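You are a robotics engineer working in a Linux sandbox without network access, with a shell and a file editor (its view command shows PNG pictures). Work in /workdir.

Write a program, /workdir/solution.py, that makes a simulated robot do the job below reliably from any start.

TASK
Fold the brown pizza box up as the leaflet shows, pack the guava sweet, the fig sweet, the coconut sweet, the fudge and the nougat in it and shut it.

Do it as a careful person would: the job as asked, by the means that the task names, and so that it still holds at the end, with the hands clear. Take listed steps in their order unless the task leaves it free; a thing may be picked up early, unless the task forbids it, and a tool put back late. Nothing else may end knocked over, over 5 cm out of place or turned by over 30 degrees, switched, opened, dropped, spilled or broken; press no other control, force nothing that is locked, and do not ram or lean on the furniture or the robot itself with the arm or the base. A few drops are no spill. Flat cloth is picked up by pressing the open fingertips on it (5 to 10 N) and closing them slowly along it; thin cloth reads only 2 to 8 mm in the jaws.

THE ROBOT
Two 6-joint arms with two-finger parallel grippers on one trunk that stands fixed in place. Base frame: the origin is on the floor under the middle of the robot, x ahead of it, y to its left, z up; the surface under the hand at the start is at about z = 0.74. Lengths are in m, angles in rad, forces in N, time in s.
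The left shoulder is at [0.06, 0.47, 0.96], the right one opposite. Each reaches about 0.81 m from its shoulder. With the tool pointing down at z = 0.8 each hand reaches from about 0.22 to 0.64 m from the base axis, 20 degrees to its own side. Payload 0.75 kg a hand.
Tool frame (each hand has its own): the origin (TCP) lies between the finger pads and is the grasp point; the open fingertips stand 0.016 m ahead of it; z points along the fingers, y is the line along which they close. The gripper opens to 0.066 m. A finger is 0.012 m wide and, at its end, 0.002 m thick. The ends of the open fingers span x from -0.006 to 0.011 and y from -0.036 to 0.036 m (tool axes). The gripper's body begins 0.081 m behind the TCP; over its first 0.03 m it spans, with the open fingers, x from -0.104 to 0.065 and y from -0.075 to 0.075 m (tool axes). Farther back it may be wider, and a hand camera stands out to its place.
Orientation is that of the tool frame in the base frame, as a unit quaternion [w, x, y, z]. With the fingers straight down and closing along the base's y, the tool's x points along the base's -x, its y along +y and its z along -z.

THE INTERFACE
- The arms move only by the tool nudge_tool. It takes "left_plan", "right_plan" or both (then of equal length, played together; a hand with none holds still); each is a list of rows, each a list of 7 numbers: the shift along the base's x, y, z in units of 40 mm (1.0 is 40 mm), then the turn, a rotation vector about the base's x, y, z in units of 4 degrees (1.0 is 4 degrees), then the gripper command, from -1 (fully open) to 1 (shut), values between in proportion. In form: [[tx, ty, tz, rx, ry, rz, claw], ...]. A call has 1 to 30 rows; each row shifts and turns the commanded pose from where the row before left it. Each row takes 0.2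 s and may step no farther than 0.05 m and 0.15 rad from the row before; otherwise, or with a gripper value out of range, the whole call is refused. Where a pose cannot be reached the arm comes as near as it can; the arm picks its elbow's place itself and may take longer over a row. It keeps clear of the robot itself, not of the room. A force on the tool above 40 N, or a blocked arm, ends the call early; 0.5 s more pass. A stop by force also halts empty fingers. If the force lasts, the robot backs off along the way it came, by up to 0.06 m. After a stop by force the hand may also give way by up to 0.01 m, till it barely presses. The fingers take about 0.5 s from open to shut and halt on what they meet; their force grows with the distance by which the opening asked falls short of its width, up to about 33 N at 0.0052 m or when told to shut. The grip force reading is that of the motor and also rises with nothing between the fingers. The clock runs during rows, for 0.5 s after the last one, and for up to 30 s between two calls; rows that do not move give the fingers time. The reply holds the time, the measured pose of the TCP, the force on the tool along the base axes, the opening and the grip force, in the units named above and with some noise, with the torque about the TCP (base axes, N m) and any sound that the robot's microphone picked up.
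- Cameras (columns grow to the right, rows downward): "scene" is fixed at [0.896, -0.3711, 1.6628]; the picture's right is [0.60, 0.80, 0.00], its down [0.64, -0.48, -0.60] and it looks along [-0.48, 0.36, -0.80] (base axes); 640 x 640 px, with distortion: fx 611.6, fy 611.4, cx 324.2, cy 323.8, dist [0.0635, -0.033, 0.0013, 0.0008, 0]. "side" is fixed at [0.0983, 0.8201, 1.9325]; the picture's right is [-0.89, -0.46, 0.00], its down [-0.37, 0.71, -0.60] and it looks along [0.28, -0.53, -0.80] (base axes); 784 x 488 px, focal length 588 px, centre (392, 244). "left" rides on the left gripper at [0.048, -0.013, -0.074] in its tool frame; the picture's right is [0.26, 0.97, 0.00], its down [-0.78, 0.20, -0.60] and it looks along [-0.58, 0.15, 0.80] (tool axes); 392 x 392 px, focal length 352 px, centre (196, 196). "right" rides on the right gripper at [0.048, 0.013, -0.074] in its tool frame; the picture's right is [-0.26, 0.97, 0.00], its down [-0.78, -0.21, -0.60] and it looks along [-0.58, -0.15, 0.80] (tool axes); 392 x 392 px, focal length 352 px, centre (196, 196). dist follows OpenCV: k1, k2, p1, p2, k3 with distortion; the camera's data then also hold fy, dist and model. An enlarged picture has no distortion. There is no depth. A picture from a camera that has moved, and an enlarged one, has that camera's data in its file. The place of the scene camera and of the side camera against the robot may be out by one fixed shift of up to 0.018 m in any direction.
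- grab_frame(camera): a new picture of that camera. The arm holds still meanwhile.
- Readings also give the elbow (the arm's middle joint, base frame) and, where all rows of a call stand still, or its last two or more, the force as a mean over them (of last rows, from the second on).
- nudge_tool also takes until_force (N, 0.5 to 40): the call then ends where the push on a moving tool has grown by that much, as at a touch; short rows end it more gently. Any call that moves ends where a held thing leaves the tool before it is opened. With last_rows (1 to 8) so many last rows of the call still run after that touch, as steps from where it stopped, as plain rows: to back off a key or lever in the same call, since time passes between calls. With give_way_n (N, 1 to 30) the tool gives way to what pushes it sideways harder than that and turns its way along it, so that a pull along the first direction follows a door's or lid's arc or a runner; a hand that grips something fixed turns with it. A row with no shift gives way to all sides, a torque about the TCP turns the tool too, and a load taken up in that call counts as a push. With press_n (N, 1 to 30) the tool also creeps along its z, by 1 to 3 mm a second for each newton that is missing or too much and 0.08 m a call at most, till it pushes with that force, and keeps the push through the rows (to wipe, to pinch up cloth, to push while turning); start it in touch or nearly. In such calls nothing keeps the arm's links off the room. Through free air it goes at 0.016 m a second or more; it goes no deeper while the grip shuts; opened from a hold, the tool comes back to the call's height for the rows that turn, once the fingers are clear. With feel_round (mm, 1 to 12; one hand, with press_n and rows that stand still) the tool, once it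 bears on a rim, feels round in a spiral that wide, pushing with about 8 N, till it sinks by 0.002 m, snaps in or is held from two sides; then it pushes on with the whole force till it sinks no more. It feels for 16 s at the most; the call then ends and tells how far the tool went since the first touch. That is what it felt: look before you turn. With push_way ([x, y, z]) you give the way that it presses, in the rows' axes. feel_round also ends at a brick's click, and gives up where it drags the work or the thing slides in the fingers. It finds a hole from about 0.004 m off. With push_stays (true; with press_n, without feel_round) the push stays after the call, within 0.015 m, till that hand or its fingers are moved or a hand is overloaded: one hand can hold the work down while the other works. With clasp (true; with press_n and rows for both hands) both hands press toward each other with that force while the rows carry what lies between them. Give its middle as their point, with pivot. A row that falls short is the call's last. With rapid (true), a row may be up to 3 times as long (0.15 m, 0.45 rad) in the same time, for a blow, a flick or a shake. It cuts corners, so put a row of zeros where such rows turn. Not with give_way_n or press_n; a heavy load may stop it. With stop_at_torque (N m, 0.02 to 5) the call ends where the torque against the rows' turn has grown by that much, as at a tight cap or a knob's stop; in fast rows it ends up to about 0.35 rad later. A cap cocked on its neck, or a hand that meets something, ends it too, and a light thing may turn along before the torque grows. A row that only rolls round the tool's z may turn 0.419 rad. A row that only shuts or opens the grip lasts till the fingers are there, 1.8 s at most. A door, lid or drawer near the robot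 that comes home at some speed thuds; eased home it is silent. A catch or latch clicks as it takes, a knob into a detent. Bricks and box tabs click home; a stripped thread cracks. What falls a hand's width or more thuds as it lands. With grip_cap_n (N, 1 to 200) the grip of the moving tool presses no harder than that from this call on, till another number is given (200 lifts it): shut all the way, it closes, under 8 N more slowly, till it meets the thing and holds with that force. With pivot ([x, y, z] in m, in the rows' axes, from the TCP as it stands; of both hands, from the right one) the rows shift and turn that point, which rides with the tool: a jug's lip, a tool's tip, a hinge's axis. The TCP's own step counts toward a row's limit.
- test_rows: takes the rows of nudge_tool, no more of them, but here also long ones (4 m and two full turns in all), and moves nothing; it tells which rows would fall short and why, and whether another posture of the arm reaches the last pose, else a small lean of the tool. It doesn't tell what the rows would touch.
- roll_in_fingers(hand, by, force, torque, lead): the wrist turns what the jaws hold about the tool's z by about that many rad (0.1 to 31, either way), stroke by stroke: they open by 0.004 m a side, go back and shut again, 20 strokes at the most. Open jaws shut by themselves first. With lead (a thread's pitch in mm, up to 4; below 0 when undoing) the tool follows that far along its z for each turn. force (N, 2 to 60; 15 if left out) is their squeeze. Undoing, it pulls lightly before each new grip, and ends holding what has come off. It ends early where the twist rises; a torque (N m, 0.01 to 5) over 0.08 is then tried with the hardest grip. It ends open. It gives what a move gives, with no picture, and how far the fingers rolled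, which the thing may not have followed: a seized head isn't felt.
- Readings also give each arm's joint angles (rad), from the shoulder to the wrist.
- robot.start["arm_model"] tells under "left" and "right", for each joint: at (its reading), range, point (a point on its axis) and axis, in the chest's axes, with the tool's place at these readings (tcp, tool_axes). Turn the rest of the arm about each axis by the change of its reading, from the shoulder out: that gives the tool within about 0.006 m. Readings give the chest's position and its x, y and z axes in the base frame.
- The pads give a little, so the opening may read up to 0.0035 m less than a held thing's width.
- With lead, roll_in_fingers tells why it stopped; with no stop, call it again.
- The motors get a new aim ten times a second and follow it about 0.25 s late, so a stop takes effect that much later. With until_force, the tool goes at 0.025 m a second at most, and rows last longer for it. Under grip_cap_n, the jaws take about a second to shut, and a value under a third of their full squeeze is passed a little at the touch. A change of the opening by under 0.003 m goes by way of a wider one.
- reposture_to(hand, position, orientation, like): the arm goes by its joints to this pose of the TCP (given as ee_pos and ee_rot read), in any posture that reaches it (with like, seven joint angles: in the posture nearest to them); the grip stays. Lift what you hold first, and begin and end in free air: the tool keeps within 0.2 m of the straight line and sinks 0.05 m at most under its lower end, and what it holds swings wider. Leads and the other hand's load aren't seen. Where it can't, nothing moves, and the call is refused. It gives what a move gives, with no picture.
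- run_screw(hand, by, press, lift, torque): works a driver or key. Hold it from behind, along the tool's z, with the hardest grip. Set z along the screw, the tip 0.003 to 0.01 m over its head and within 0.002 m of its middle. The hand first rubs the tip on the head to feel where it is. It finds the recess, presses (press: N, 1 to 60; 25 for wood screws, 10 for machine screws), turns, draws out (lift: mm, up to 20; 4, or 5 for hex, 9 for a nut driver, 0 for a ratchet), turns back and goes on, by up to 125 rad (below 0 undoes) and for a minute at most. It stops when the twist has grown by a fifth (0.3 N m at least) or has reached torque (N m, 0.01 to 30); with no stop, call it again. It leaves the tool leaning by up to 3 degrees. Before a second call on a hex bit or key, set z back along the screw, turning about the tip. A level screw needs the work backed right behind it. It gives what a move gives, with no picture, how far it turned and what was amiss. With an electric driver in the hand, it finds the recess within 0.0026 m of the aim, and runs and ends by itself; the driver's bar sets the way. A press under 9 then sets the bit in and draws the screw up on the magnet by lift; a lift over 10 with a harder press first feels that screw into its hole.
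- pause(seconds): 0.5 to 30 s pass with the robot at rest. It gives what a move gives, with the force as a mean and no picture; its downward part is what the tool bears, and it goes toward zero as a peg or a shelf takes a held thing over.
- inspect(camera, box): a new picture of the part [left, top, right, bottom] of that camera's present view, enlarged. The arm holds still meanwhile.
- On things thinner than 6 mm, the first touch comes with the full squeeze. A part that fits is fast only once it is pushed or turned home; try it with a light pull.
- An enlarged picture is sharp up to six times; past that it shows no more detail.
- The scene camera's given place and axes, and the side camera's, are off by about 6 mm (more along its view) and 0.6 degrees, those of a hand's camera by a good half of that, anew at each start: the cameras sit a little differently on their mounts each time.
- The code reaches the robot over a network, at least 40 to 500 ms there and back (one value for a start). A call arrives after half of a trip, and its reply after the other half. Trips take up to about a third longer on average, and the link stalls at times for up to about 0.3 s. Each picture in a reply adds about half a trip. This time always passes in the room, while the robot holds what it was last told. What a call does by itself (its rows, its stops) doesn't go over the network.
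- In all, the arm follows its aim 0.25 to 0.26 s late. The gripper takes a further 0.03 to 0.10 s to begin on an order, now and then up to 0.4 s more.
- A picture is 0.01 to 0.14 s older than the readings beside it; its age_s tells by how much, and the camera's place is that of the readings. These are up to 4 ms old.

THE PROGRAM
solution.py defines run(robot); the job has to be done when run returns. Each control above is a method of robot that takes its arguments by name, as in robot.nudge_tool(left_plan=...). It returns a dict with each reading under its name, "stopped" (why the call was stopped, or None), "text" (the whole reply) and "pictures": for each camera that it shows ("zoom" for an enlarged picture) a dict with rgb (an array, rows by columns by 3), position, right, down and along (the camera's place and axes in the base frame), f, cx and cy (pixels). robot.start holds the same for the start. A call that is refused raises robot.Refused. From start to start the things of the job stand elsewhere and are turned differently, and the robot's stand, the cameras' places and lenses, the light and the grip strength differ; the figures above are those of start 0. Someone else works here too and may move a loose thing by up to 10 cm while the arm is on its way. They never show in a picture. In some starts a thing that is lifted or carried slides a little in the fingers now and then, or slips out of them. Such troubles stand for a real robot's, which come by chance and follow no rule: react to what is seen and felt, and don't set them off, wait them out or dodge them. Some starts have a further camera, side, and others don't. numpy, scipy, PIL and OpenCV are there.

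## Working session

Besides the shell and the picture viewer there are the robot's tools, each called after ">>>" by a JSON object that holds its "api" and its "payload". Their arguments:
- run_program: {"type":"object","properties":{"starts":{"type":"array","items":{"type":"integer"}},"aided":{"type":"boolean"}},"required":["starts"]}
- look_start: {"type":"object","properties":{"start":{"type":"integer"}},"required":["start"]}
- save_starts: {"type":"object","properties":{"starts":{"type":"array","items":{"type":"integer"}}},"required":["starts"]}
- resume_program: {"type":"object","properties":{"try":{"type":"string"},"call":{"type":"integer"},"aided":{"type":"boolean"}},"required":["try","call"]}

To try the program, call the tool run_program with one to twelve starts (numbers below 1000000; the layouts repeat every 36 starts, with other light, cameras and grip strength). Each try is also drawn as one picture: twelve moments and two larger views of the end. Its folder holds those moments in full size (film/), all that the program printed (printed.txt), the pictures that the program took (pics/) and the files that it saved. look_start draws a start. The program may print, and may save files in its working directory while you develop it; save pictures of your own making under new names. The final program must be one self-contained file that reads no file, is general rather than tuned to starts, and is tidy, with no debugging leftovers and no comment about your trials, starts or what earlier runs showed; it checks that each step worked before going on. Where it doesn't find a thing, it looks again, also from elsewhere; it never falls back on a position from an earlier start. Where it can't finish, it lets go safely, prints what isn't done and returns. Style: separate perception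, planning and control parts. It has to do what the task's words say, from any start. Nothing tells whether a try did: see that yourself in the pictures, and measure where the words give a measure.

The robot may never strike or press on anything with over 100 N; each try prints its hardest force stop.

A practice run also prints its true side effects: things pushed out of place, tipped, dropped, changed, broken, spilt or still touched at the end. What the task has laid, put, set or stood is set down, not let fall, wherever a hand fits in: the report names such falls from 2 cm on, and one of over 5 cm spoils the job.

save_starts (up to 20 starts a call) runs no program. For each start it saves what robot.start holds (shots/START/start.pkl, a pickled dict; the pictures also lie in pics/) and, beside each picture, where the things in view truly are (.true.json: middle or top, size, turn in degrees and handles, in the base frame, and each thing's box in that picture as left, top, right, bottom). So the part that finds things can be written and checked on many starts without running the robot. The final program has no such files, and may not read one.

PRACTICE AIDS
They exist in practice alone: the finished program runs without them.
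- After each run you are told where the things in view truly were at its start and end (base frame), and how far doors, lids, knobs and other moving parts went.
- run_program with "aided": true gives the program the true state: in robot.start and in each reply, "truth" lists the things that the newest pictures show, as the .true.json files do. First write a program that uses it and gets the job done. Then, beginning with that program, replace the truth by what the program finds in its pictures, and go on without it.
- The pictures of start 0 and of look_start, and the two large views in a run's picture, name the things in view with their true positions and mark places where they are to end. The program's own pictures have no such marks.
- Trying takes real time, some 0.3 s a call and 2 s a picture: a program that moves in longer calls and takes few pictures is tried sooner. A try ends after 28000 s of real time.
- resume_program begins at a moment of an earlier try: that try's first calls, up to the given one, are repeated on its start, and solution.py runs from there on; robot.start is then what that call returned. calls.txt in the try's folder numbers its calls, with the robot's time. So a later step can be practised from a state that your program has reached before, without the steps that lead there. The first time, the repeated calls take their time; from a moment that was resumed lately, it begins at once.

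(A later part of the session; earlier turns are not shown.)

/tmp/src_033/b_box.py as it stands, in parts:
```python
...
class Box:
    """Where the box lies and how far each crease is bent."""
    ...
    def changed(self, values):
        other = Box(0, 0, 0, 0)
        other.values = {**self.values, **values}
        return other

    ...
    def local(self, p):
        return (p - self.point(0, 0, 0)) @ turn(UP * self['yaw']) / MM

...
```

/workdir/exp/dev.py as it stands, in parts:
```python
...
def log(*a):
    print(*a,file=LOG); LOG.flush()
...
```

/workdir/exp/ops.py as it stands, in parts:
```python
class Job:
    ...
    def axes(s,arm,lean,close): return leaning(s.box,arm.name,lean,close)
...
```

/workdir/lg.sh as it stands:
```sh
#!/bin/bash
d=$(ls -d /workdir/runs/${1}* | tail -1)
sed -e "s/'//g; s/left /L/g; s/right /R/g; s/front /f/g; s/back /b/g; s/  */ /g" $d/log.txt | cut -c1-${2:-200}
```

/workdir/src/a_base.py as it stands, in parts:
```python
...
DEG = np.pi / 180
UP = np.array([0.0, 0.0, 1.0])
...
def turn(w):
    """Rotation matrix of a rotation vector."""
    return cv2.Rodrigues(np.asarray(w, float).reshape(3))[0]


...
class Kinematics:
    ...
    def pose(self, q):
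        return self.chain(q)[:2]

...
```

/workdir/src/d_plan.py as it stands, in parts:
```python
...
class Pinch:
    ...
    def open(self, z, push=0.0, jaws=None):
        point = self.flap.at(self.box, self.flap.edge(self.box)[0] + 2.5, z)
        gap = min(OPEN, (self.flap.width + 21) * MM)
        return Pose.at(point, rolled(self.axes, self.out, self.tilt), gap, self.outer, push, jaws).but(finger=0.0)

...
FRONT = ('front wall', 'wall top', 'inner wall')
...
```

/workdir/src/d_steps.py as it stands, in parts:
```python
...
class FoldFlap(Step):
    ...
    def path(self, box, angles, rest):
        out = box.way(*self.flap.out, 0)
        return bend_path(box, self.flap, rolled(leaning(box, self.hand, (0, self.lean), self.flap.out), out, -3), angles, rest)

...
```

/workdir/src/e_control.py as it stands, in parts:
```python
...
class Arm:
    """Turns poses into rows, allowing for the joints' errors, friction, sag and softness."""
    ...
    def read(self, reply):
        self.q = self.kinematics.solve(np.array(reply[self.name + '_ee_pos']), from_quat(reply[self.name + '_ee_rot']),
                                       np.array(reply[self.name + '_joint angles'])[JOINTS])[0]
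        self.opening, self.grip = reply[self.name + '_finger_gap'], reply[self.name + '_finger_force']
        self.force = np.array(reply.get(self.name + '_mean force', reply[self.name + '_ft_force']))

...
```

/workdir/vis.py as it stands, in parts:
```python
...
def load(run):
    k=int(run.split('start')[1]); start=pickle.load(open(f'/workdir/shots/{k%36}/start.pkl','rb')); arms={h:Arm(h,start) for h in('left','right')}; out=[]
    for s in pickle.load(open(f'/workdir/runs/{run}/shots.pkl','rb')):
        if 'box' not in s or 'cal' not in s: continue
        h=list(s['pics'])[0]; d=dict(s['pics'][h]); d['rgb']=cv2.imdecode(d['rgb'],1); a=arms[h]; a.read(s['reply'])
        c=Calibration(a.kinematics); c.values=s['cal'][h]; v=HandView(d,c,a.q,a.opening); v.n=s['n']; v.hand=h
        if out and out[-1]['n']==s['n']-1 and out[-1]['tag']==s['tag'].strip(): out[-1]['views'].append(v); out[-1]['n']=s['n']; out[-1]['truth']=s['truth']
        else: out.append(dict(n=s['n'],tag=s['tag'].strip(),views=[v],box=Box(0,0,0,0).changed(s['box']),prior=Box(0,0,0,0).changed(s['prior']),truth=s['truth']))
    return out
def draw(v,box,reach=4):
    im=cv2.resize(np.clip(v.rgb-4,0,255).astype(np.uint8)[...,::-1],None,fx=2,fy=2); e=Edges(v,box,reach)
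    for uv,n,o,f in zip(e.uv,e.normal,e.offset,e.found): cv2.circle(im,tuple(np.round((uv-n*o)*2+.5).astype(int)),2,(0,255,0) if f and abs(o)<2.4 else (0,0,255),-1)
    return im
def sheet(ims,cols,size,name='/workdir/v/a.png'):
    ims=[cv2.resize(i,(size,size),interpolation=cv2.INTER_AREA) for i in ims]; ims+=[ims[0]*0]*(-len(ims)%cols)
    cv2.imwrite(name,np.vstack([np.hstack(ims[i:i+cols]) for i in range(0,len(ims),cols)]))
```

```bash
cd /workdir; for r in 039_start94 039_start84 039_start101; do echo == $r; ./lg.sh $r 150 | sed -n '/MARK packed/,$p' | head -40; done; ls runs/039_start94 runs/039_start94/pics | head -30; cat fake.py | head -80
```

```text
== 039_start94
MARK packed 410
 LID lift_ #419 t940 0/14/56/97/101 lid@ [225. 44.] at 359,-26,-1 err 0,4,-1 fl58
 LID seen #423 t945 0/14/56/97/101 lid@ [225. 44.] at 361,-25,-1 err 3,4,-1 fl57
 ov #423 t945 at 361,-25,-1 err 3,4,-1 sh0.64 BW 5(0) lid 19(14) LF 57(56)
 LID swing #431 t971 0/88/56/108/115 lid@ [23. 82.] at 361,-25,-1 err -0,4,1 fl58
 tuck 432 0/87/56 y-4 [-99. 132.]
 tuck 436 0/87/56 y-3 [-80. 104.]
 tuck 437 69/87/56 y-3 [122. 41.]
 tuck 440 69/85/88 y-11 [109. 37.]
 tuck 442 50/58/88 y-35 [-81. 45.] [99. 41.]
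 tuck 443 43/58/88 y-36 [-82. 89.] [121. 66.]
 LID tuck_ #444 t1001 43/58/88/106/101 lid@ [ 79. 125.] at 361,-26,-1 err 2,36,-1 fl90
 LID seen #448 t1006 43/50/62/97/101 lid@ [138. 122.] at 360,-58,-1 err 1,4,-1 fl58
 ov #448 t1006 at 360,-58,-1 err 1,4,-1 sh0.58 BW 39(43) lid 46(50) LF 58(62)
 LID swing #456 t1035 43/89/62/102/110 lid@ [25. 81.] at 360,-58,-1 err 1,3,-1 fl58
 tuck 457 43/89/62 y-3 [-97. 127.]
 tuck 461 43/89/62 y-4 [-81. 104.]
 tuck 462 66/87/62 y-4 [120. 41.]
 tuck 465 60/89/96 y-22 [105. 39.]
 tuck 467 50/59/96 y-37 [-82. 44.] [99. 41.]
 tuck 468 42/58/96 y-37 [-83. 91.] [120. 68.]
 LID tuck_ #469 t1065 42/58/96/102/101 lid@ [ 79. 125.] at 360,-58,-1 err 2,37,-1 fl90
 LID seen #473 t1070 42/52/64/97/101 lid@ [102. 123.] at 359,-59,-1 err 1,35,-1 fl58
 ov #473 t1070 at 359,-59,-1 err 1,35,-1 sh0.47 BW 49(42) lid 54(52) LF 58(64)
 LID swing #479 t1092 42/96/63/102/109 lid@ [ 4. 83.] at 359,-59,-1 err 1,35,-1 fl58
 tuck 480 42/108/-23 y-61 [-99. 128.]
 tuck 482 42/106/-40 y-60 [-83. 101.]
 tuck 483 39/64/-40 y-60 [115. 42.]
 tuck 486 39/64/-40 y-60 [102. 38.]
 tuck 488 39/64/-40 y-60 [-87. 35.] [100. 42.]
 tuck 489 39/64/-40 y-60 [-84. 89.] [121. 69.]
 LID tuck_ #490 t1119 39/64/-40/97/108 lid@ [ 52. 122.] at 359,-60,-1 err -5,60,2 fl90
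 LID seen #494 t1124 39/64/-7/97/108 lid@ [109. 122.] at 364,-117,-4 err -0,3,-1 fl58
 ov #494 t1124 at 364,-117,-4 err -0,3,-1 sh0.60 BW 51(39) lid 51(64) LF 58(-7)
 LID swing #501 t1148 39/96/-6/102/106 lid@ [32. 80.] at 364,-117,-4 err -0,3,-1 fl58
 tuck 502 39/96/-6 y-3 [-97. 129.]
 tuck 506 39/98/3 y-4 [-80. 106.]
 tuck 507 60/98/3 y-4 [118. 43.]
 tuck 510 58/98/3 y-17 [102. 42.]
 tuck 512 51/120/3 y-2 [-79. 59.] [99. 42.]
== 039_start84
MARK packed 456
 LID lift_ #466 t956 0/-1/58/101/99 lid@ [228. 41.] at 410,-8,180 err 0,-3,0 fl58
 LID seen #470 t960 0/-1/58/101/99 lid@ [228. 41.] at 410,-8,180 err 1,-3,0 fl57
 ov #470 t960 at 410,-8,180 err 1,-3,0 sh0.63 BW 5(0) lid 14(-1) LF 57(58)
 LID swing #478 t985 0/69/58/101/99 lid@ [ 8. 83.] at 410,-8,180 err 1,-2,0 fl58
 tuck 479 0/73/-28 y4 [-103. 129.]
 tuck 483 0/76/-29 y31 [-79. 105.]
 tuck 484 58/53/-29 y-9 [119. 40.]
 tuck 487 65/47/-29 y-20 [102. 43.]
 tuck 489 64/46/-29 y-26 [-79. 50.] [99. 42.]
 tuck 490 55/46/-29 y-26 [-80. 89.] [121. 67.]
 LID tuck_ #491 t1013 55/46/-29/101/99 lid@ [ 79. 132.] at 410,-9,181 err -5,-26,1 fl90
 LID seen #495 t1018 55/42/-4/101/99 lid@ [128. 129.] at 415,14,180 err -0,-3,0 fl58
 ov #495 t1018 at 415,14,180 err -0,-3,0 sh0.66 BW 55(55) lid 30(42) LF 58(-4)
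 LID swing #503 t1044 55/74/-4/101/99 lid@ [13. 83.] at 415,14,180 err -0,-2,0 fl58
 tuck 504 55/73/-40 y-2 [-101. 121.]
 tuck 507 55/75/-51 y12 [-80. 109.]
 tuck 508 55/55/-51 y-11 [119. 42.]
 tuck 511 70/45/-51 y-15 [103. 40.]
 tuck 513 65/45/-51 y-23 [-77. 52.] [100. 41.]
 tuck 514 56/47/-51 y-24 [-80. 94.] [121. 67.]
 LID tuck_ #515 t1071 56/47/-51/101/99 lid@ [ 80. 132.] at 415,15,180 err -6,-24,-0 fl90
 LID seen #519 t1076 56/42/-5/101/99 lid@ [128. 129.] at 421,35,180 err 0,-4,-0 fl58
 ov #519 t1076 at 421,35,180 err 0,-4,-0 sh0.68 BW 45(56) lid 44(42) LF 58(-5)
 LID swing #526 t1099 56/73/-5/101/99 lid@ [14. 84.] at 421,35,180 err 0,-2,-0 fl58
 tuck 527 56/73/-40 y-2 [-100. 127.]
 tuck 529 56/75/-46 y12 [-81. 108.]
 tuck 530 54/56/-46 y-12 [119. 41.]
 tuck 532 63/48/-46 y-21 [104. 41.]
 tuck 534 64/46/-46 y-25 [-78. 51.] [100. 43.]
 tuck 535 55/47/-46 y-26 [-80. 94.] [121. 68.]
 LID tuck_ #536 t1122 55/47/-46/101/99 lid@ [ 79. 132.] at 421,35,180 err -3,-26,1 fl90
 LID seen #540 t1127 55/42/-5/101/99 lid@ [129. 129.] at 425,58,178 err 1,-3,-1 fl58
 ov #540 t1127 at 425,58,178 err 1,-3,-1 sh0.65 BW 45(55) lid 46(42) LF 58(-5)
 LID swing #546 t1148 55/73/-5/101/99 lid@ [10. 84.] at 425,58,178 err -6,-3,-3 fl58
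 tuck 547 55/73/-46 y-4 [-99. 127.]
 tuck 551 55/75/-48 y10 [-82. 107.]
 tuck 552 54/56/-48 y-14 [118. 41.]
 tuck 555 60/51/-48 y-22 [104. 40.]
 tuck 557 62/47/-48 y-26 [-79. 50.] [101. 42.]
== 039_start101
MARK packed 499
 LID lift_ #508 t1190 0/-1/59/102/99 lid@ [229. 41.] at 347,38,181 err 4,-2,-0 fl58
 LID seen #512 t1196 0/-1/59/102/99 lid@ [231. 41.] at 346,40,180 err 2,0,-1 fl59
 ov #512 t1196 at 346,40,180 err 2,0,-1 sh0.67 BW 16(0) lid 1(-1) LF 59(59)
 LID swing #522 t1226 0/69/58/102/99 lid@ [11. 82.] at 346,40,180 err 2,1,-1 fl58
 tuck 523 0/73/-33 y8 [-99. 127.]
 tuck 527 0/76/-28 y30 [-81. 106.]
 tuck 528 66/61/-28 y5 [105. 72.]
 STOP #529 row 4 (Rhand): the force on the tool passed its limit at 40 N (the re
 SETBACK #529 t1242 stopped in row 4 (Rhand): the force on the tool passed [shut_lid, g, tuck_flap, settle, play, play, send]
 LID seen #536 t1251 59/43/-5/102/99 lid@ [129. 130.] at 354,37,180 err 1,-0,-0 fl58
 ov #536 t1251 at 354,37,180 err 1,-0,-0 sh0.54 BW 54(59) lid 35(43) LF 58(-5)
 LID swing #545 t1282 59/73/-5/102/99 lid@ [15. 83.] at 354,37,180 err 1,-0,-0 fl58
 tuck 546 59/73/-39 y-0 [-103. 124.]
 tuck 549 59/76/-44 y19 [-82. 106.]
 tuck 550 57/54/-44 y-6 [120. 40.]
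 tuck 553 61/50/-44 y-21 [102. 41.]
 tuck 555 63/47/-44 y-24 [-79. 49.] [98. 43.]
 tuck 556 55/47/-44 y-25 [-81. 93.] [120. 68.]
 LID tuck_ #557 t1312 55/47/-44/102/99 lid@ [ 81. 131.] at 354,36,180 err -7,-25,1 fl90
 LID seen #561 t1318 55/43/-5/102/99 lid@ [128. 130.] at 362,61,179 err 1,0,0 fl58
 ov #561 t1318 at 362,61,179 err 1,0,0 sh0.57 BW 55(55) lid 35(43) LF 58(-5)
 LID swing #570 t1348 55/73/-5/102/99 lid@ [16. 84.] at 362,61,179 err 1,1,0 fl58
 tuck 571 55/74/-41 y1 [-100. 126.]
 tuck 574 55/76/-43 y19 [-81. 108.]
 tuck 575 55/55/-43 y-10 [118. 41.]
 tuck 577 66/47/-43 y-18 [102. 43.]
 tuck 579 68/46/-43 y-21 [-78. 52.] [98. 45.]
 tuck 580 56/47/-43 y-23 [-81. 92.] [121. 68.]
 LID tuck_ #581 t1376 56/47/-43/101/99 lid@ [ 81. 132.] at 362,59,179 err -8,-23,0 fl90
 LID seen #585 t1382 56/44/-5/102/99 lid@ [ 92. 130.] at 371,46,179 err 0,-36,-0 fl58
 ov #585 t1382 at 371,46,179 err 0,-36,-0 sh0.48 BW 50(56) lid 55(44) LF 58(-5)
 LID swing #592 t1407 56/59/-5/102/99 lid@ [-24. 119.] at 371,46,179 err -11,-80,-1 fl58
 tuck 593 73/59/-6 y-80 [-99. 127.]
 tuck 595 74/59/-12 y-76 [-88. 116.]
 tuck 596 72/58/4 y-67 [119. 39.]
 tuck 599 71/59/7 y-67 [103. 38.]
 tuck 601 48/50/7 y-66 [-85. 37.] [100. 40.]
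 tuck 602 48/44/7 y-66 [-81. 91.] [122. 68.]
 LID tuck_ #603 t1436 48/44/7/102/99 lid@ [ 60. 130.] at 371,47,179 err -10,-66,-1 fl90
runs/039_start94:
calls.txt
film
film.png
log.txt
pics
printed.txt
shots.pkl
solution.py
state.pkl

runs/039_start94/pics:
000_left.json
000_left.png
000_right.json
000_right.png
000_scene.json
000_scene.png
000_side.json
000_side.png
002_left.json
002_left.png
003_right.json
003_right.png
007_left.json
007_left.png
008_right.json
008_right.png
010_left.json
010_left.png
"""dry run of solution.py against an ideal kinematic robot (catches crashes and reach problems)"""
import sys,os,pickle,numpy as np
D='/tmp/fake/'+sys.argv[1]; os.makedirs(D,exist_ok=True); src=open('/workdir/solution.py').read(); os.chdir(D)
G={'__name__':'sol'}; exec(compile(src,'solution.py','exec'),G)
G['FAKE']=True; G['Arm'].STIFFNESS=G['Arm'].STIFFNESS*1e6; G['Arm'].FRICTION=G['Arm'].FRICTION*0; G['Arm'].SAG=G['Arm'].SAG*0
from scipy.spatial import cKDTree
def cuboid(lo,hi,step=8):
    g=np.stack(np.meshgrid(*[np.linspace(a,b,int((b-a)/step)+2) for a,b in zip(lo,hi)],indexing='ij'),-1).reshape(-1,3)
    return g[(np.isclose(g,lo)|np.isclose(g,hi)).any(1)]/1000
def body(h,gap):
    c=-14 if h=='left' else 14; g=gap*500
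    parts=dict(rails=cuboid((-30,-75,-100),(30,75,-81)),blob=cuboid((-104,-21,-135),(-30,21,-85)),cube=cuboid((43,c-11,-93),(65,c+11,-71),5),wrist=cuboid((-30,-30,-220),(30,30,-100),12),
      carriage=np.r_[cuboid((-16,g,-81),(24,g+26,-53)),cuboid((-16,-g-26,-81),(24,-g,-53))],finger=(G['finger_outline'](gap,(-1,1))+G['TIP'])[::3])
    return np.concatenate(list(parts.values())),np.concatenate([[k]*len(v) for k,v in parts.items()])
def check(s,worst):
    P={}
    for h in s.K:
        arm=G['JOB'].hands.arms[h]; p,R=s.K[h].pose(s.q[h]+arm.calibration.joint_errors(s.q[h])); pts,names=body(h,s.r[h+'_finger_gap']); P[h]=(p+pts@R.T,names)
    def note(key,d,limit):
        if d<limit and d<worst.get(key,9): worst[key]=d
    d,i=cKDTree(P['left'][0]).query(P['right'][0]); k=d.argmin(); note('hands %s-%s'%(P['left'][1][i[k]],P['right'][1][k]),d[k],0.02)
    R,t=G['JOB'].box.frames()
    for h,(X,names) in P.items(): note(h+' leaflet',G['JOB'].room.from_leaflet(X),0.004)
    for h,(X,names) in P.items():
        d=np.maximum(X[:,0]-0.18,np.maximum(X[:,2]-0.833,0.79-X[:,2])); k=d.argmin(); note('%s %s-platform'%(h,names[k]),d[k],0.012)
        m=names!='finger'; note(h+' body-table',X[m,2].min()-0.74,0.030)
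        note(h+' reach',0.606-np.linalg.norm(s.K[h].chain(s.q[h])[2][4]-G['SHOULDERS'][h]),0.025)
        for n,name in enumerate(G['NAMES']):
            L=(X[m]-t[n])@R[n]; on=G['SHEET'].panel_at(L[:,:2])==n
            if on.any(): k=np.abs(L[on,2]).argmin(); note('%s %s-%s'%(h,names[m][on][k],name),abs(L[on,2][k]),0.008)
class Fake:
    class Refused(Exception): pass
    def __init__(s,k):
        s.start=pickle.load(open(f'/workdir/shots/{k}/start.pkl','rb')); s.r={a:b for a,b in s.start.items()}; s.t=0
        s.K={h:G['Kinematics'](s.start['arm_model'][h],np.array([0,0,.96])) for h in('left','right')}
        s.q={h:np.array(s.start[h+'_joint angles'])[G['JOINTS']] for h in s.K}; s.cmd={h:s.K[h].pose(s.q[h]) for h in s.K}
        if len(sys.argv)>2:
            st=pickle.load(open(f'/workdir/runs/{sys.argv[2]}/state.pkl','rb'))[int(sys.argv[3])]['job']['hands']['arms']
            for h in s.K: s.q[h]=st[h]['aim']; s.cmd[h]=s.K[h].pose(s.q[h])
            old=G['Spy'].resume
            def resume(spy,*a):
                j=old(spy,*a)
                for h,arm in j.hands.arms.items(): arm.command=s.cmd[h]; arm.friction=arm.friction*0; arm.bias=arm.bias*0
                return j
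            G['Spy'].resume=resume
    def out(s,pics={}):
        r=dict(s.r,stopped=None,text='cli'+'ck'*any(x.name=='persist' for x in __import__('traceback').extract_stack()),pictures=pics,time=s.t)
        for h in s.K:
            p,R=s.K[h].pose(s.q[h]); r[h+'_ee_pos']=p; r[h+'_ee_rot']=G['to_quat'](R); r[h+'_joint angles']=np.insert(s.q[h],2,0)
        return r
    def nudge_tool(s,**k):
        worst={}
        for i in range(max(len(k.get(h+'_plan',[])) for h in s.K)):
            if i%2 and G['JOB'].room is not None: check(s,worst)
            for h in [h for h in s.K if h+'_plan' in k]:
                row=k[h+'_plan'][i]
                p,R=s.cmd[h]; s.cmd[h]=(p+np.array(row[:3])*.04,G['turn'](np.array(row[3:6])*4*np.pi/180)@R); q=s.K[h].solve(*s.cmd[h],s.q[h])[0]
                if abs(q[4])<0.2 or np.abs(q-s.q[h]).max()>0.35: G['log']('SING/JUMP',h,(q*100).round())
                s.q[h]=q; s.r[h+'_finger_gap']=max((1-row[6])*.033,s.width)
        now={a:round(b*1000) for a,b in worst.items()}; worst={a:b for a,b in worst.items() if now[a]<getattr(s,'seen',{}).get(a,99)}; s.seen=now
        if worst: G['log']('NEAR',G['SPY'].n+1,'>'.join([x.name for x in __import__('traceback').extract_stack() if x.name in vars(G['Job']) and x.name not in('run','perform','attempt')][-2:]),{a:round(b*1000) for a,b in worst.items()})
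        s.t+=0.7+0.2*max(len(k.get(h+'_plan',[])) for h in s.K); return s.out()
    def grab_frame(s,camera):
        d=dict(s.start['pictures'][camera]); d['rgb']=d['rgb']*0
        if camera in s.K:
            p0,R0=np.array(s.start[camera+'_ee_pos']),G['from_quat'](s.start[camera+'_ee_rot']); p,R=s.K[camera].pose(s.q[camera])
            d['position']=p+R@R0.T@(d['position']-p0)
            for a in('right','down','along'): d[a]=R@R0.T@d[a]
        s.t+=0.3; return dict(text='',stopped=None,pictures={camera:d})
    def inspect(s,**k): return dict(text='',stopped=None,pictures={})
    def test_rows(s,**k): return dict(text='',stopped=None,pictures={})
    def pause(s,**k): return s.out()
    def reposture_to(s,**k): return s.out()
K=int(sys.argv[1]); f=Fake(K); L=pickle.load(open('/workdir/layouts.pkl','rb'))[K]; DEG=np.pi/180; J=G['Job']; WORLD={}
def survey(j):
    T=L['brown pizza box']; j.box=G['Box'](*T['centre'][:2],0.74,T['yaw']*DEG)
    for n in G['SWEETS']: j.sweets[n]=WORLD[n]=G['Sweet'](n,[*L[n]['centre'][:2],0.74],L[n]['yaw']*DEG,L[n]['size'])
    fixed=[G['Picture'](d) for n,d in f.start['pictures'].items()]
    j.views_from({h:G['looking_at'](h,np.r_[0.38,0,0.74],0.24,90) for h in j.arms},0.2)
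    for pair in zip(*(G['survey_poses'](j.box,h) for h in j.arms)): j.views_from(dict(zip(j.arms,pair)),0)
```

```bash
cd /workdir; ./lg.sh 033_start58 170 | sed -n '/MARK packed/,$p' | head -30; tail -30 runs/033_start58/printed.txt | cut -c1-250; grep -n -i "click" runs/033_start58/log.txt | cut -c1-150; sed -n '/def tuck_flap/,/def shut_lid/p' /tmp/src_033/f_job.py
```

```text
MARK packed 472
 LID seen #483 t937 0/-1/58/97/101 lid@ [228. 41.] at 377,-7,-0 err 2,3,-0 fl75
 ov #483 t937 at 377,-7,-0 err 2,3,-0 sh0.52 BW 16(0) lid 1(-1)
 LID swing #491 t965 0/68/58/97/101 lid@ [ 8. 83.] at 377,-7,-0 err 2,3,-0 fl75
 tuck 492 0/68/58 y-3 [-107. 110.]
 tuck 496 0/74/79 y-4 [-90. 87.]
 tuck 497 85/74/79 y-4 [118. 41.]
 tuck 499 85/74/79 y-3 [104. 38.]
 tuck 500 75/46/79 y-15 [-83. 50.] [100. 39.]
 tuck 501 64/45/79 y-15 [-120. 86.] [109. 58.]
 LID tuck_ #502 t987 64/45/79/97/101 lid@ [ 74. 133.] at 377,-6,-0 err 2,15,-0 fl74
 LID press #507 t999 64/43/79/97/101 lid@ [109. 130.] at 377,-6,-0 err 2,15,-0 fl90
 LID seen #511 t1004 64/43/60/97/101 lid@ [120. 130.] at 376,-17,-0 err 1,4,-0 fl90
 ov #511 t1004 at 376,-17,-0 err 1,4,-0 sh0.55 BW 50(64) lid 45(43)
 LID swing #518 t1028 64/73/60/96/101 lid@ [10. 84.] at 376,-17,-0 err -3,5,2 fl90
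 tuck 519 64/73/60 y-5 [-104. 104.]
 tuck 522 64/74/83 y1 [-83. 87.]
 tuck 523 85/74/82 y1 [118. 41.]
 tuck 525 87/74/85 y1 [107. 37.]
 tuck 526 90/74/96 y0 [-85. 52.] [104. 38.]
 tuck 527 86/74/91 y0 [-120. 85.] [111. 56.]
 LID tuck_ #528 t1048 86/74/91/96/101 lid@ [15. 82.] at 376,-17,-0 err -2,-0,1 fl90
 LID press #533 t1061 86/94/85/96/100 lid@ [ 7. 47.] at 376,-17,-0 err -2,-0,1 fl90
 LID seen #537 t1066 88/94/85/96/100 lid@ [ 4. 47.] at 380,-14,-2 err 2,3,-1 fl90
 ov #537 t1066 at 380,-14,-2 err 2,3,-1 sh0.53 BW 92(88) lid 86(94)
MARK Shut lid 537
END #538 t1075 [pack the nougat]
27:  TEXT #181 heard: click, click
    def tuck_flap(self, step):
        """The front hand takes over the lid by its flap; the rear one then backs the box while the flap is pushed in."""
        rear, front, hands = self.arms[step.hand], self.arms[step.holder], self.hands
        rest = self.box['lid flap'] / DEG
        hands.move(front, front.goal.backed(0.03), tuck_pose(self.box, front.name, step.AJAR, rest).backed(0.025))
        hands.settle(front)
        self.box = track([hands.view(front)], self.box, {'x': 0.003, 'y': 0.003, 'yaw': 0.02, 'lid': DEG, 'lid flap': 2 * DEG}, (15, 8, 4))
        lid, rest = lid_angle(self.box), self.box['lid flap'] / DEG
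        hands.move(front, *(tuck_pose(self.box, front.name, lid, flap) for flap in (rest - 8, rest + 8)), step=0.004)
        stop = backing(self.box, rear.name, 'back wall', 0)
        hands.go({rear: stop.but(tip=stop.tip + self.box.way(0, 1, 0) * 0.015)}, 0.125)
        hands.settle(rear)
        states = np.concatenate([np.linspace((lid, rest + 8), (162, 108), 12), np.linspace((162, 108), (167, 108), 6)[1:],
                                 np.linspace((167, 108), (171.5, 102), 6)[1:]])
        tuck = [tuck_pose(self.box, front.name, *state) for state in states]
        hands.move(rear, stop, step=0.005)
        hands.play({front: tuck, rear: [backing(self.box, rear.name, 'back wall', np.linalg.norm(pose.push)) for pose in tuck]})
        self.box = lid_at(self.box, 171)
        hands.play({front: through(tuck[-1], [tuck[-1].backed(0.008), tuck[-1].backed(0.05)], 0.008),
                    rear: through(rear.goal, [stop, stop.backed(0.02)], 0.005)}, wait=0)

    def press_lid(self, step):
        front, rear = self.arms[step.holder], self.arms[step.hand]
        self.hands.go({rear: backing(self.box, rear.name, 'back wall', 0).backed(0.02).raised(0.06).but(
            tip=self.box.point(0, 230, 110))}, 0, wait=0)
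        pose = lid_press_pose(self.box, front.name)
        self.hands.go({front: pose.raised(0.04)}, 0.1)
        self.hands.move(front, pose.raised(0.002), pose, step=0.006, wait=10)
        self.box = lid_at(self.box, 180).changed({'lid flap': np.pi / 2})
        self.hands.move(front, pose.raised(0.002), pose.raised(0.04), step=0.01, wait=0)

    def shut_lid(self, step):
```

```bash
cd /workdir; cat > /tmp/t.py <<'E'
exec(open('/workdir/vis.py').read())
ims=[]
for run,ns in (('039_start94',(433,436)),('039_start94',(458,461)),('033_start58',(493,496)),('033_start58',(519,522))):
    for s in load(run):
        if ns[0]<=s['n']<=ns[1]:
            print(run,s['n'],s['tag'],s['box']['back wall']/DEG,s['box']['lid']/DEG); ims.append(draw(s['views'][-1],s['box']))
sheet(ims,2,520)
E
python3 /tmp/t.py
```

```text
039_start94 435 view 88.66666666666667 71.33333333333333
039_start94 460 view 88.66666666666667 71.33333333333333
033_start58 495 view 88.66666666666667 71.33333333333333
033_start58 521 view 88.66666666666667 71.33333333333333
```

View /workdir/v/a.png

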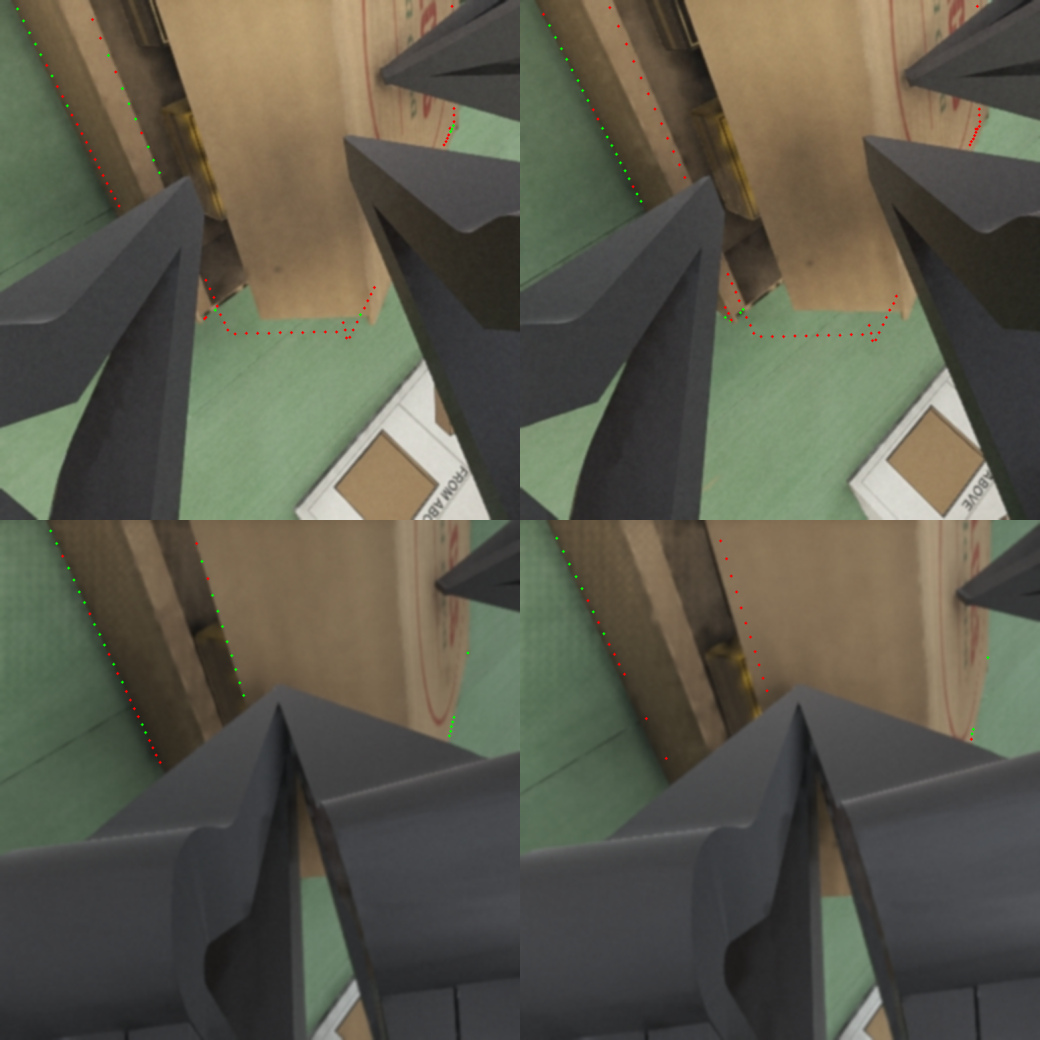

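```bash
cd /workdir; for r in 039_start101 039_start81; do echo == $r; ./lg.sh $r 120 | sed '/MARK packed/,$d' | grep -v "^ ov\|TEXT" | head -75; done
```

```text
== 039_start101
SURVEY #39 t78 at 360,16,173 err -4,-1,-1
 gua 214,200,160 h26 err 3,0,1 | fig 332,358,37 h28 err 4,1,0 | coc 416,280,22 h22 err 3,1,0 | fud 417,-453,25 h24 err 0
MARK survey 39
 sight #43 t90 gua 215,201,158 h26 err 3,1,-1 l 1 -35 
 put gua 420,420,0 h26 err 5,1,-1 unseen
 sight #56 t118 fig 332,357,36 h28 err 4,0,-1 l 1 0 
 put fig 360,510,0 h28 err 8,2,-1 unseen
 sight #71 t150 coc 417,278,21 h22 err 4,-1,-1 l 1 0 
 put coc 480,510,0 h22 err 6,2,-1 unseen
 drag to at 382,120,180 err -2,3,2
 STOP #101 row 7 (Lhand): the force on the tool passed its limit at 40 N (the rea
 SETBACK #101 t216 stopped in row 7 (Lhand): the force on the tool passed i [fold_flap, lift_edge, pinch, play, play, se
 look LS 1(0)
 look LS 11(12)
 look LS 40(20)
MARK Fold Lside 170
 drag to at 382,120,180 err -1,2,-1
 look RS 10(10)
 look RS 11(10)
MARK Fold Rside 214
 drag to at 354,90,180 err -4,3,1
MARK Tuck Lbear 232
MARK Tuck Rbear 242
MARK Tuck Lfear 252
MARK Tuck Rfear 262
MARK True Lside 271
MARK True Rside 281
 look IW 10(10)
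 STOP #309 row 2 (Lhand): the force on the tool passed its limit at 40 N (the rea
 SETBACK #309 t724 stopped in row 2 (Lhand): the force on the tool passed i [g, roll_front, persist, play, play, send]
MARK Roll fwall 315
 look LLW 16(15)
MARK Fold Llid wing 338
 drag to at 378,80,180 err -1,-1,1
 STOP #354 row 3 (Rhand): the force on the tool passed its limit at 46 N (the re
 SETBACK #354 t829 stopped in row 3 (Rhand): the force on the tool passed [fold_flap, lift_edge, pinch, play, play, send
 STOP #365 row 1 (Rhand): the force on the tool passed its limit at 44 N (the re
 SETBACK #365 t848 stopped in row 1 (Rhand): the force on the tool passed [fold_flap, lift_edge, pinch, play, play, send
MARK Fold Rlid wing 393
 look LF 16(16)
MARK Fold lid flap 417
 drag to at 342,40,180 err 2,3,-1
 sight #429 t1005 gua 418,419,2 h26 err 3,0,1 l 1 0 
 put gua 305,84,1 h26 err -2,2,-0 unseen
 sight #441 t1033 fig 357,510,180 h28 err 5,2,-1 l 1 0 
 put fig 387,85,1 h28 err -3,-0,-0 unseen
 sight #456 t1066 coc 479,508,180 h22 err 5,-0,-1 l 1 0 
 put coc 346,36,1 h22 err -3,1,-1 unseen
 sight #471 t1100 fud 416,-454,26 h24 err -1,0,1 r 1 0 
 put fud 387,-11,1 h24 err -1,2,1 unseen
 sight #485 t1132 nou 320,-451,59 h24 err 1,1,0 r 1 0 
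 put nou 305,-12,1 h24 err -1,-1,1 unseen
== 039_start81
SURVEY #39 t68 at 429,94,175 err -4,4,0
 gua 373,391,126 h26 err -2,-1,2 | fig 529,351,140 h28 err -6,1,-6 | coc 470,501,2 h22 err -6,-1,2 | fud 363,-458,129 h2
MARK survey 39
 drag to at 390,50,180 err -7,-1,3
 look LS 16(12)
MARK Fold Lside 67
 look RS 13(15)
MARK Fold Rside 90
MARK Tuck Lbear 98
MARK Tuck Rbear 108
MARK Tuck Lfear 118
MARK Tuck Rfear 128
MARK True Lside 137
MARK True Rside 146
 STOP #154 row 3 (Lhand): the force on the tool passed its limit at 42 N (the rea
 SETBACK #154 t351 stopped in row 3 (Lhand): the force on the tool passed i [g, roll_front, lift_edge, pinch, play, play
 STOP #168 row 3 (Lhand): the force on the tool passed its limit at 43 N (the rea
 SETBACK #168 t381 stopped in row 3 (Lhand): the force on the tool passed i [g, roll_front, lift_edge, pinch, play, play
 STOP #183 row 8 (Lhand): the force on the tool passed its limit at 40 N (the rea
 SETBACK #183 t422 stopped in row 8 (Lhand): the force on the tool passed i [g, roll_front, persist, play, play, send]
 STOP #195 row 11 (Lhand): the force on the tool passed its limit at 40 N (the re
 SETBACK #195 t455 stopped in row 11 (Lhand): the force on the tool passed [g, roll_front, persist, play, play, send]
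 STOP #212 row 1 (Lhand): the held thing Lthe tool; the commanded pose is now
 rolled 52/37/69
 rolled 52/29/69
 STOP #241 row 2 (Lhand): the force on the tool passed its limit at 42 N (the rea
 SETBACK #241 t577 stopped in row 2 (Lhand): the force on the tool passed i [g, roll_front, persist, play, play, send]
STOPPED Unfinished(the fwall did not stay in place)
END #248 t590 [fold the box, pack the guava sweet, pack the fig sweet, pack the coconut sweet, pack the fudge, pack the 
```

```bash
cd /workdir; cat > /tmp/t.py <<'E'
import pickle,glob,re,os
for d in sorted(glob.glob('runs/0[23]*')):
    if not os.path.exists(d+'/state.pkl') or not os.path.exists(d+'/log.txt'): continue
    L=open(d+'/log.txt').read().split('\n')
    marks=[(i,l) for i,l in enumerate(L) if l.startswith('MARK True')]
    if not marks: continue
    i,l=marks[-1]; n=int(l.split()[-1])
    shots=pickle.load(open(d+'/shots.pkl','rb'))
    sh=[s for s in shots if s['n']>=n][:4]
    if not sh: continue
    T=sh[-1]['truth']; g=lambda k:T.get(k,{}).get('now',-99)
    rest=[]
    for x in L[i+1:]:
        if 'click' in x: rest.append('CLICK')
        elif 'rolled' in x: rest.append(x.split()[-1])
        elif 'SETBACK' in x and 'persist' in x: rest.append('stop')
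        elif x.startswith('MARK'): break
    print(d[5:],'sides %.1f %.1f ears %.1f %.1f'%tuple(map(g,('left side','right side','left front ear','right front ear'))),' '.join(rest))
E
python3 /tmp/t.py; ./lg.sh 036 170 | head -60
```

```text
032_start30 sides 84.9 83.1 ears 89.2 88.4 CLICK 89/87/92
033_start36 sides 91.9 89.6 ears 91.0 89.0 CLICK 89/89/90
033_start45 sides 91.4 91.0 ears 88.6 90.9 89/8/136 77/5/118 80/2/123 75/4/118 79/2/119 72/5/116 73/4/116
033_start58 sides 89.8 91.9 ears 88.5 89.4 CLICK 90/88/91
033_start65 sides 91.9 87.6 ears 89.0 87.2 71/6/70 87/7/132 75/5/116 75/5/116
033_start66 sides 91.9 87.8 ears 89.5 89.2 stop 79/2/120 83/3/126 78/2/90 72/6/115 73/6/115 73/5/116
039_start101 sides 91.9 86.8 ears 89.2 86.2 CLICK stop
039_start81 sides 91.9 87.3 ears 88.8 89.0 stop stop 52/37/69 52/29/69 stop
039_start84 sides 91.9 90.4 ears 87.4 88.7 CLICK stop
039_start94 sides 88.3 91.9 ears 90.0 90.3 CLICK 89/91/89
RESUME 033_start45 162
 look IW 25(24)
 184 32/1/27 d [0.1 3. ] g0.0 f19 [ -0.9 -163.1 51.4] [ -0.9 -163.1 51.4] F [-2. 1. 2.]
 185 32/1/27 d [0.1 3. ] g32.2 f0 [ -2.4 -169.1 43.1] [ -2.6 -194.5 23.3] F [ 0. 1. -1.]
 186 83/3/28 d [0.1 3. ] g32.2 f0 [ -0.6 -98.2 63.5] [ -0.8 -126. 47.2] F [ 7. -6. 4.]
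 goal [ -0. -95.5 63.5] holder [ 2.1 41.3 5.9]
 187 90/3/28 d [0.1 3. ] g32.2 f0 [ 3.1 -91.9 59.8] [ 3.2 -119.8 43.7] F [ 4. -7. 6.]
 goal [ 0. -92.8 62.9] holder [ 2.2 41.5 5.9]
 188 91/10/34 d [0.1 3. ] g32.6 f1 [ 3.1 -89.4 59.4] [ 3.1 -117.6 43.1] F [ 4. -9. 14.]
 goal [ -0. -90.3 62. ] holder [ 2. 41.6 5.9]
 189 91/11/36 d [0.1 3. ] g32.8 f1 [ 2.9 -88.7 58.8] [ 2.9 -117. 42.3] F [ 6. -10. 18.]
 goal [ -0. -87.2 60.4] holder [ 2. 41.6 5.9]
 190 91/14/40 d [1.1 3. ] g33.1 f2 [ 3.1 -87.2 58.3] [ 3. -115.8 41.7] F [ 11. -12. 23.]
 goal [ -0. -82.3 56.5] holder [ 2. 41.7 5.8]
 191 87/90/40 d [1.1 3. ] g33.5 f3 [ 1.7 -79.3 45. ] [ 1.7 -108.3 28.2] F [ 5. -1. 12.]
 goal [ -0. -76.1 46. ] holder [ 2.1 41.7 5.9]
 192 88/97/50 d [1.1 3. ] g33.7 f3 [ 0.4 -76.1 36.5] [ 0.5 -106.2 21.2] F [5. 1. 9.]
 goal [ -0. -74.7 33.9] holder [ 2.1 41.7 5.9]
 193 89/97/61 d [1.1 3. ] g32.8 f1 [ 2.6 -66.4 3.8] [ 2.6 -99.2 3.6] F [ 4. -3. 5.]
 goal [ 0. -83. 7.] holder [ 2.2 41.7 5.9]
 194 90/71/109 d [1.1 3. ] g8.5 f22 [ 3.3 -84.1 5.3] [ 3.2 -92.6 5.1] F [-7. 12. -3.]
 195 90/73/107 d [2.1 3. ] g9.4 f6 [ 5.4 -84.6 16.4] [ 5.3 -94. 16.2] F [ 0. 5. -11.]
 TEXT #196 heard: click, click
 196 90/82/98 d [2.1 3. ] g9.2 f8 [ 8.1 -84.4 3.6] [ 8.1 -93.6 3.5] F [-1. 9. 17.]
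 STOP #197 row 2 (Lhand): the force on the tool passed its limit at 43 N (the rea
 197 90/82/98 d [2.1 2. ] g27.5 f0 [ 6.6 -84.1 4. ] [ 6.4 -111.6 4.3] F [0. 1. 0.]
 SETBACK #197 t428 stopped in row 2 (Lhand): the force on the tool passed i [g, roll_front, persist, persist, play, play, send]
 ov #203 t437 at 393,44,180 err -0,-1,1 sh0.69 FW 89(90) WT 84(82) IW 94(97)
```

```bash
cd /workdir; cat > /tmp/t.py <<'E'
exec(open('/workdir/vis.py').read())
run='039_start81'
shots=pickle.load(open(f'/workdir/runs/{run}/shots.pkl','rb'))
start=pickle.load(open(f'/workdir/shots/9/start.pkl','rb')); arms={h:Arm(h,start) for h in('left','right')}
st=pickle.load(open(f'/workdir/runs/{run}/state.pkl','rb'))[146]['job']
arms['left'].calibration.values=st['hands']['arms']['left']['calibration']['values']
box=Box(0,0,0,0).changed(st['box']['values'])
for s in shots:
    if 172<=s['n']<=248:
        if 'box' in s: box=Box(0,0,0,0).changed(s['box'])
        T=s['truth']; a=arms['left']; a.read(s['reply']); p=a.pose()
        print(s['n'],list(s['pics']),*['%.0f'%T[k]['now'] for k in FRONT+('left side','right side','left front ear','right front ear')],'|',*[box.local(p.tip+p.axes[:,1]*f*p.gap/2).round(0) for f in(-1,1)],(a.force@turn(UP*box['yaw'])).round())
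E
python3 /tmp/t.py; sed -n '175,200p' runs/039_start81/calls.txt | cut -c1-160
```

```text
173 ['left'] -0 1 12 92 87 89 89 | [  63. -202.  155.] [  -0. -202.  156.] [ 0. -0. -2.]
174 ['right'] -0 1 12 92 87 89 89 | [  63. -202.  155.] [  -0. -202.  156.] [ 0. -0. -2.]
177 ['left'] 0 1 12 92 87 89 89 | [  68. -345.  111.] [   4. -345.  110.] [-1. -0.  2.]
188 ['left'] 51 39 19 92 87 89 89 | [  72. -250.  154.] [   6. -251.  154.] [-5.  3.  1.]
189 ['right'] 51 39 19 92 87 89 89 | [  72. -250.  154.] [   6. -251.  154.] [-5.  3.  1.]
192 ['left'] 51 39 19 92 87 89 89 | [  70. -347.  112.] [   5. -348.  112.] [0. 0. 2.]
200 ['left'] 52 29 56 92 87 89 89 | [  73. -220.  155.] [   7. -221.  155.] [-1.  1.  1.]
201 ['right'] 52 29 56 92 87 89 89 | [  73. -220.  155.] [   7. -221.  155.] [-1.  1.  1.]
204 ['left'] 51 29 56 92 87 89 89 | [  70. -337.  114.] [   5. -337.  114.] [-6.  1. -2.]
221 ['left'] 52 37 69 91 87 89 89 | [  56. -201.  168.] [ -10. -200.  167.] [-1. -0.  0.]
222 ['right'] 52 37 69 91 87 89 89 | [  56. -201.  168.] [ -10. -200.  167.] [-1. -0.  0.]
225 ['left'] 52 37 69 91 87 89 89 | [  66. -351.  127.] [  -0. -351.  126.] [-6.  1. -0.]
233 ['left'] 52 29 69 91 87 89 89 | [  58. -193.  166.] [  -7. -193.  164.] [ 1. -1. -1.]
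234 ['right'] 52 29 69 91 87 89 89 | [  58. -193.  166.] [  -7. -193.  164.] [ 1. -1. -1.]
237 ['left'] 52 29 69 91 87 89 89 | [  65. -337.  126.] [  -1. -337.  125.] [-6.  1. -1.]
246 ['left'] 52 38 69 91 87 89 89 | [  71. -223.  154.] [   5. -225.  154.] [-1.  0.  0.]
247 ['right'] 52 38 69 91 87 89 89 | [  71. -223.  154.] [   5. -225.  154.] [-1.  0.  0.]
175 393.3 s nudge_tool
176 397.6 s nudge_tool
177 397.8 s grab_frame
178 402.9 s nudge_tool
179 409.7 s nudge_tool
180 410.6 s nudge_tool
181 412.5 s nudge_tool
182 419.2 s nudge_tool
183 421.8 s nudge_tool
184 423.9 s nudge_tool
185 424.9 s reposture_to
186 425.8 s reposture_to
187 430.5 s nudge_tool
188 430.7 s grab_frame
189 431.0 s grab_frame
190 436.0 s nudge_tool
191 440.1 s nudge_tool
192 440.3 s grab_frame
193 445.2 s nudge_tool
194 452.2 s nudge_tool
195 455.3 s nudge_tool
196 457.6 s nudge_tool
197 458.5 s reposture_to
198 459.4 s reposture_to
199 464.1 s nudge_tool
200 464.3 s grab_frame
```

```bash
cd /workdir; cat > /tmp/t.py <<'E'
import pickle,glob,re,os
for d in sorted(glob.glob('runs/03[0-9]*')):
    if not os.path.exists(d+'/state.pkl') or not os.path.exists(d+'/log.txt'): continue
    L=open(d+'/log.txt').read().split('\n')
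    marks=[(l.split()[1],int(l.split()[-1])) for l in L if l.startswith('MARK')]
    S=pickle.load(open(d+'/state.pkl','rb')); out=[]
    for k,n in marks[2:9]:
        T=S[n]['truth']; b=S[n]['job']['box']['values']
        out.append('%s %.0f/%.0f(%.0f/%.0f)'%(k[:2],T['left side']['now'],T['right side']['now'],b['left side']*57.3,b['right side']*57.3))
    if len(out)>5: print(d[5:],*[out[i] for i in (0,2,4)],*out[5:])
E
python3 /tmp/t.py; sed -n '/def true_wall/,/def roll_front/p' runs/032_start30/solution.py
```

```text
032_start30 Fo 92/90(91/88) Tu 83/80(82/79) Tu 80/77(78/75) Tr 85/76(84/75) Tr 85/83(84/82)
033_start36 Fo 93/89(91/87) Tu 83/79(82/77) Tu 82/76(77/72) Tr 92/74(91/72) Tr 92/90(91/87)
033_start45 Fo 91/90(89/89) Tu 82/81(81/79) Tu 79/80(76/75) Tr 91/77(91/75) Tr 91/91(91/89)
033_start58 Fo 89/92(88/90) Tu 80/83(78/81) Tu 75/81(73/77) Tr 74/92(73/90) Tr 90/92(89/90)
033_start65 Fo 91/87(90/86) Tu 82/76(81/74) Tu 79/75(78/71) Tr 92/73(90/71) Tr 92/88(90/86)
033_start66 Fo 92/87(91/86) Tu 83/76(82/74) Tu 81/75(79/72) Tr 92/73(91/72) Tr 92/88(91/86)
039_start101 Fo 93/86(91/85) Tu 83/73(82/71) Tu 83/75(78/70) Tr 92/73(90/70) Tr 92/87(90/84)
039_start81 Fo 92/87(91/85) Tu 83/75(82/74) Tu 80/75(79/72) Tr 92/73(91/72) Tr 92/87(91/86)
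039_start84 Fo 93/90(92/88) Tu 83/78(82/73) Tu 78/76(76/68) Tr 92/75(91/68) Tr 92/90(91/89)
039_start94 Fo 88/93(86/91) Tu 77/83(75/82) Tu 74/82(71/78) Tr 73/92(71/90) Tr 88/92(87/90)
    def true_wall(self, step):
        arm, step.least = self.arms[step.hand], step.least - 2
        self.approach(arm, nudge_pose(self.box, step.name, arm.name, self.box[step.name] / DEG - 10))
        self.hands.move(arm, nudge_pose(self.box, step.name, arm.name, 94, 1.5), step=0.004)
        away = nudge_pose(self.box, step.name, arm.name, 72)
        self.expect({step.name: 88})
        self.hands.move(arm, away, away.raised(0.04), step=0.012, wait=0)

    def roll_front(self, step):
```

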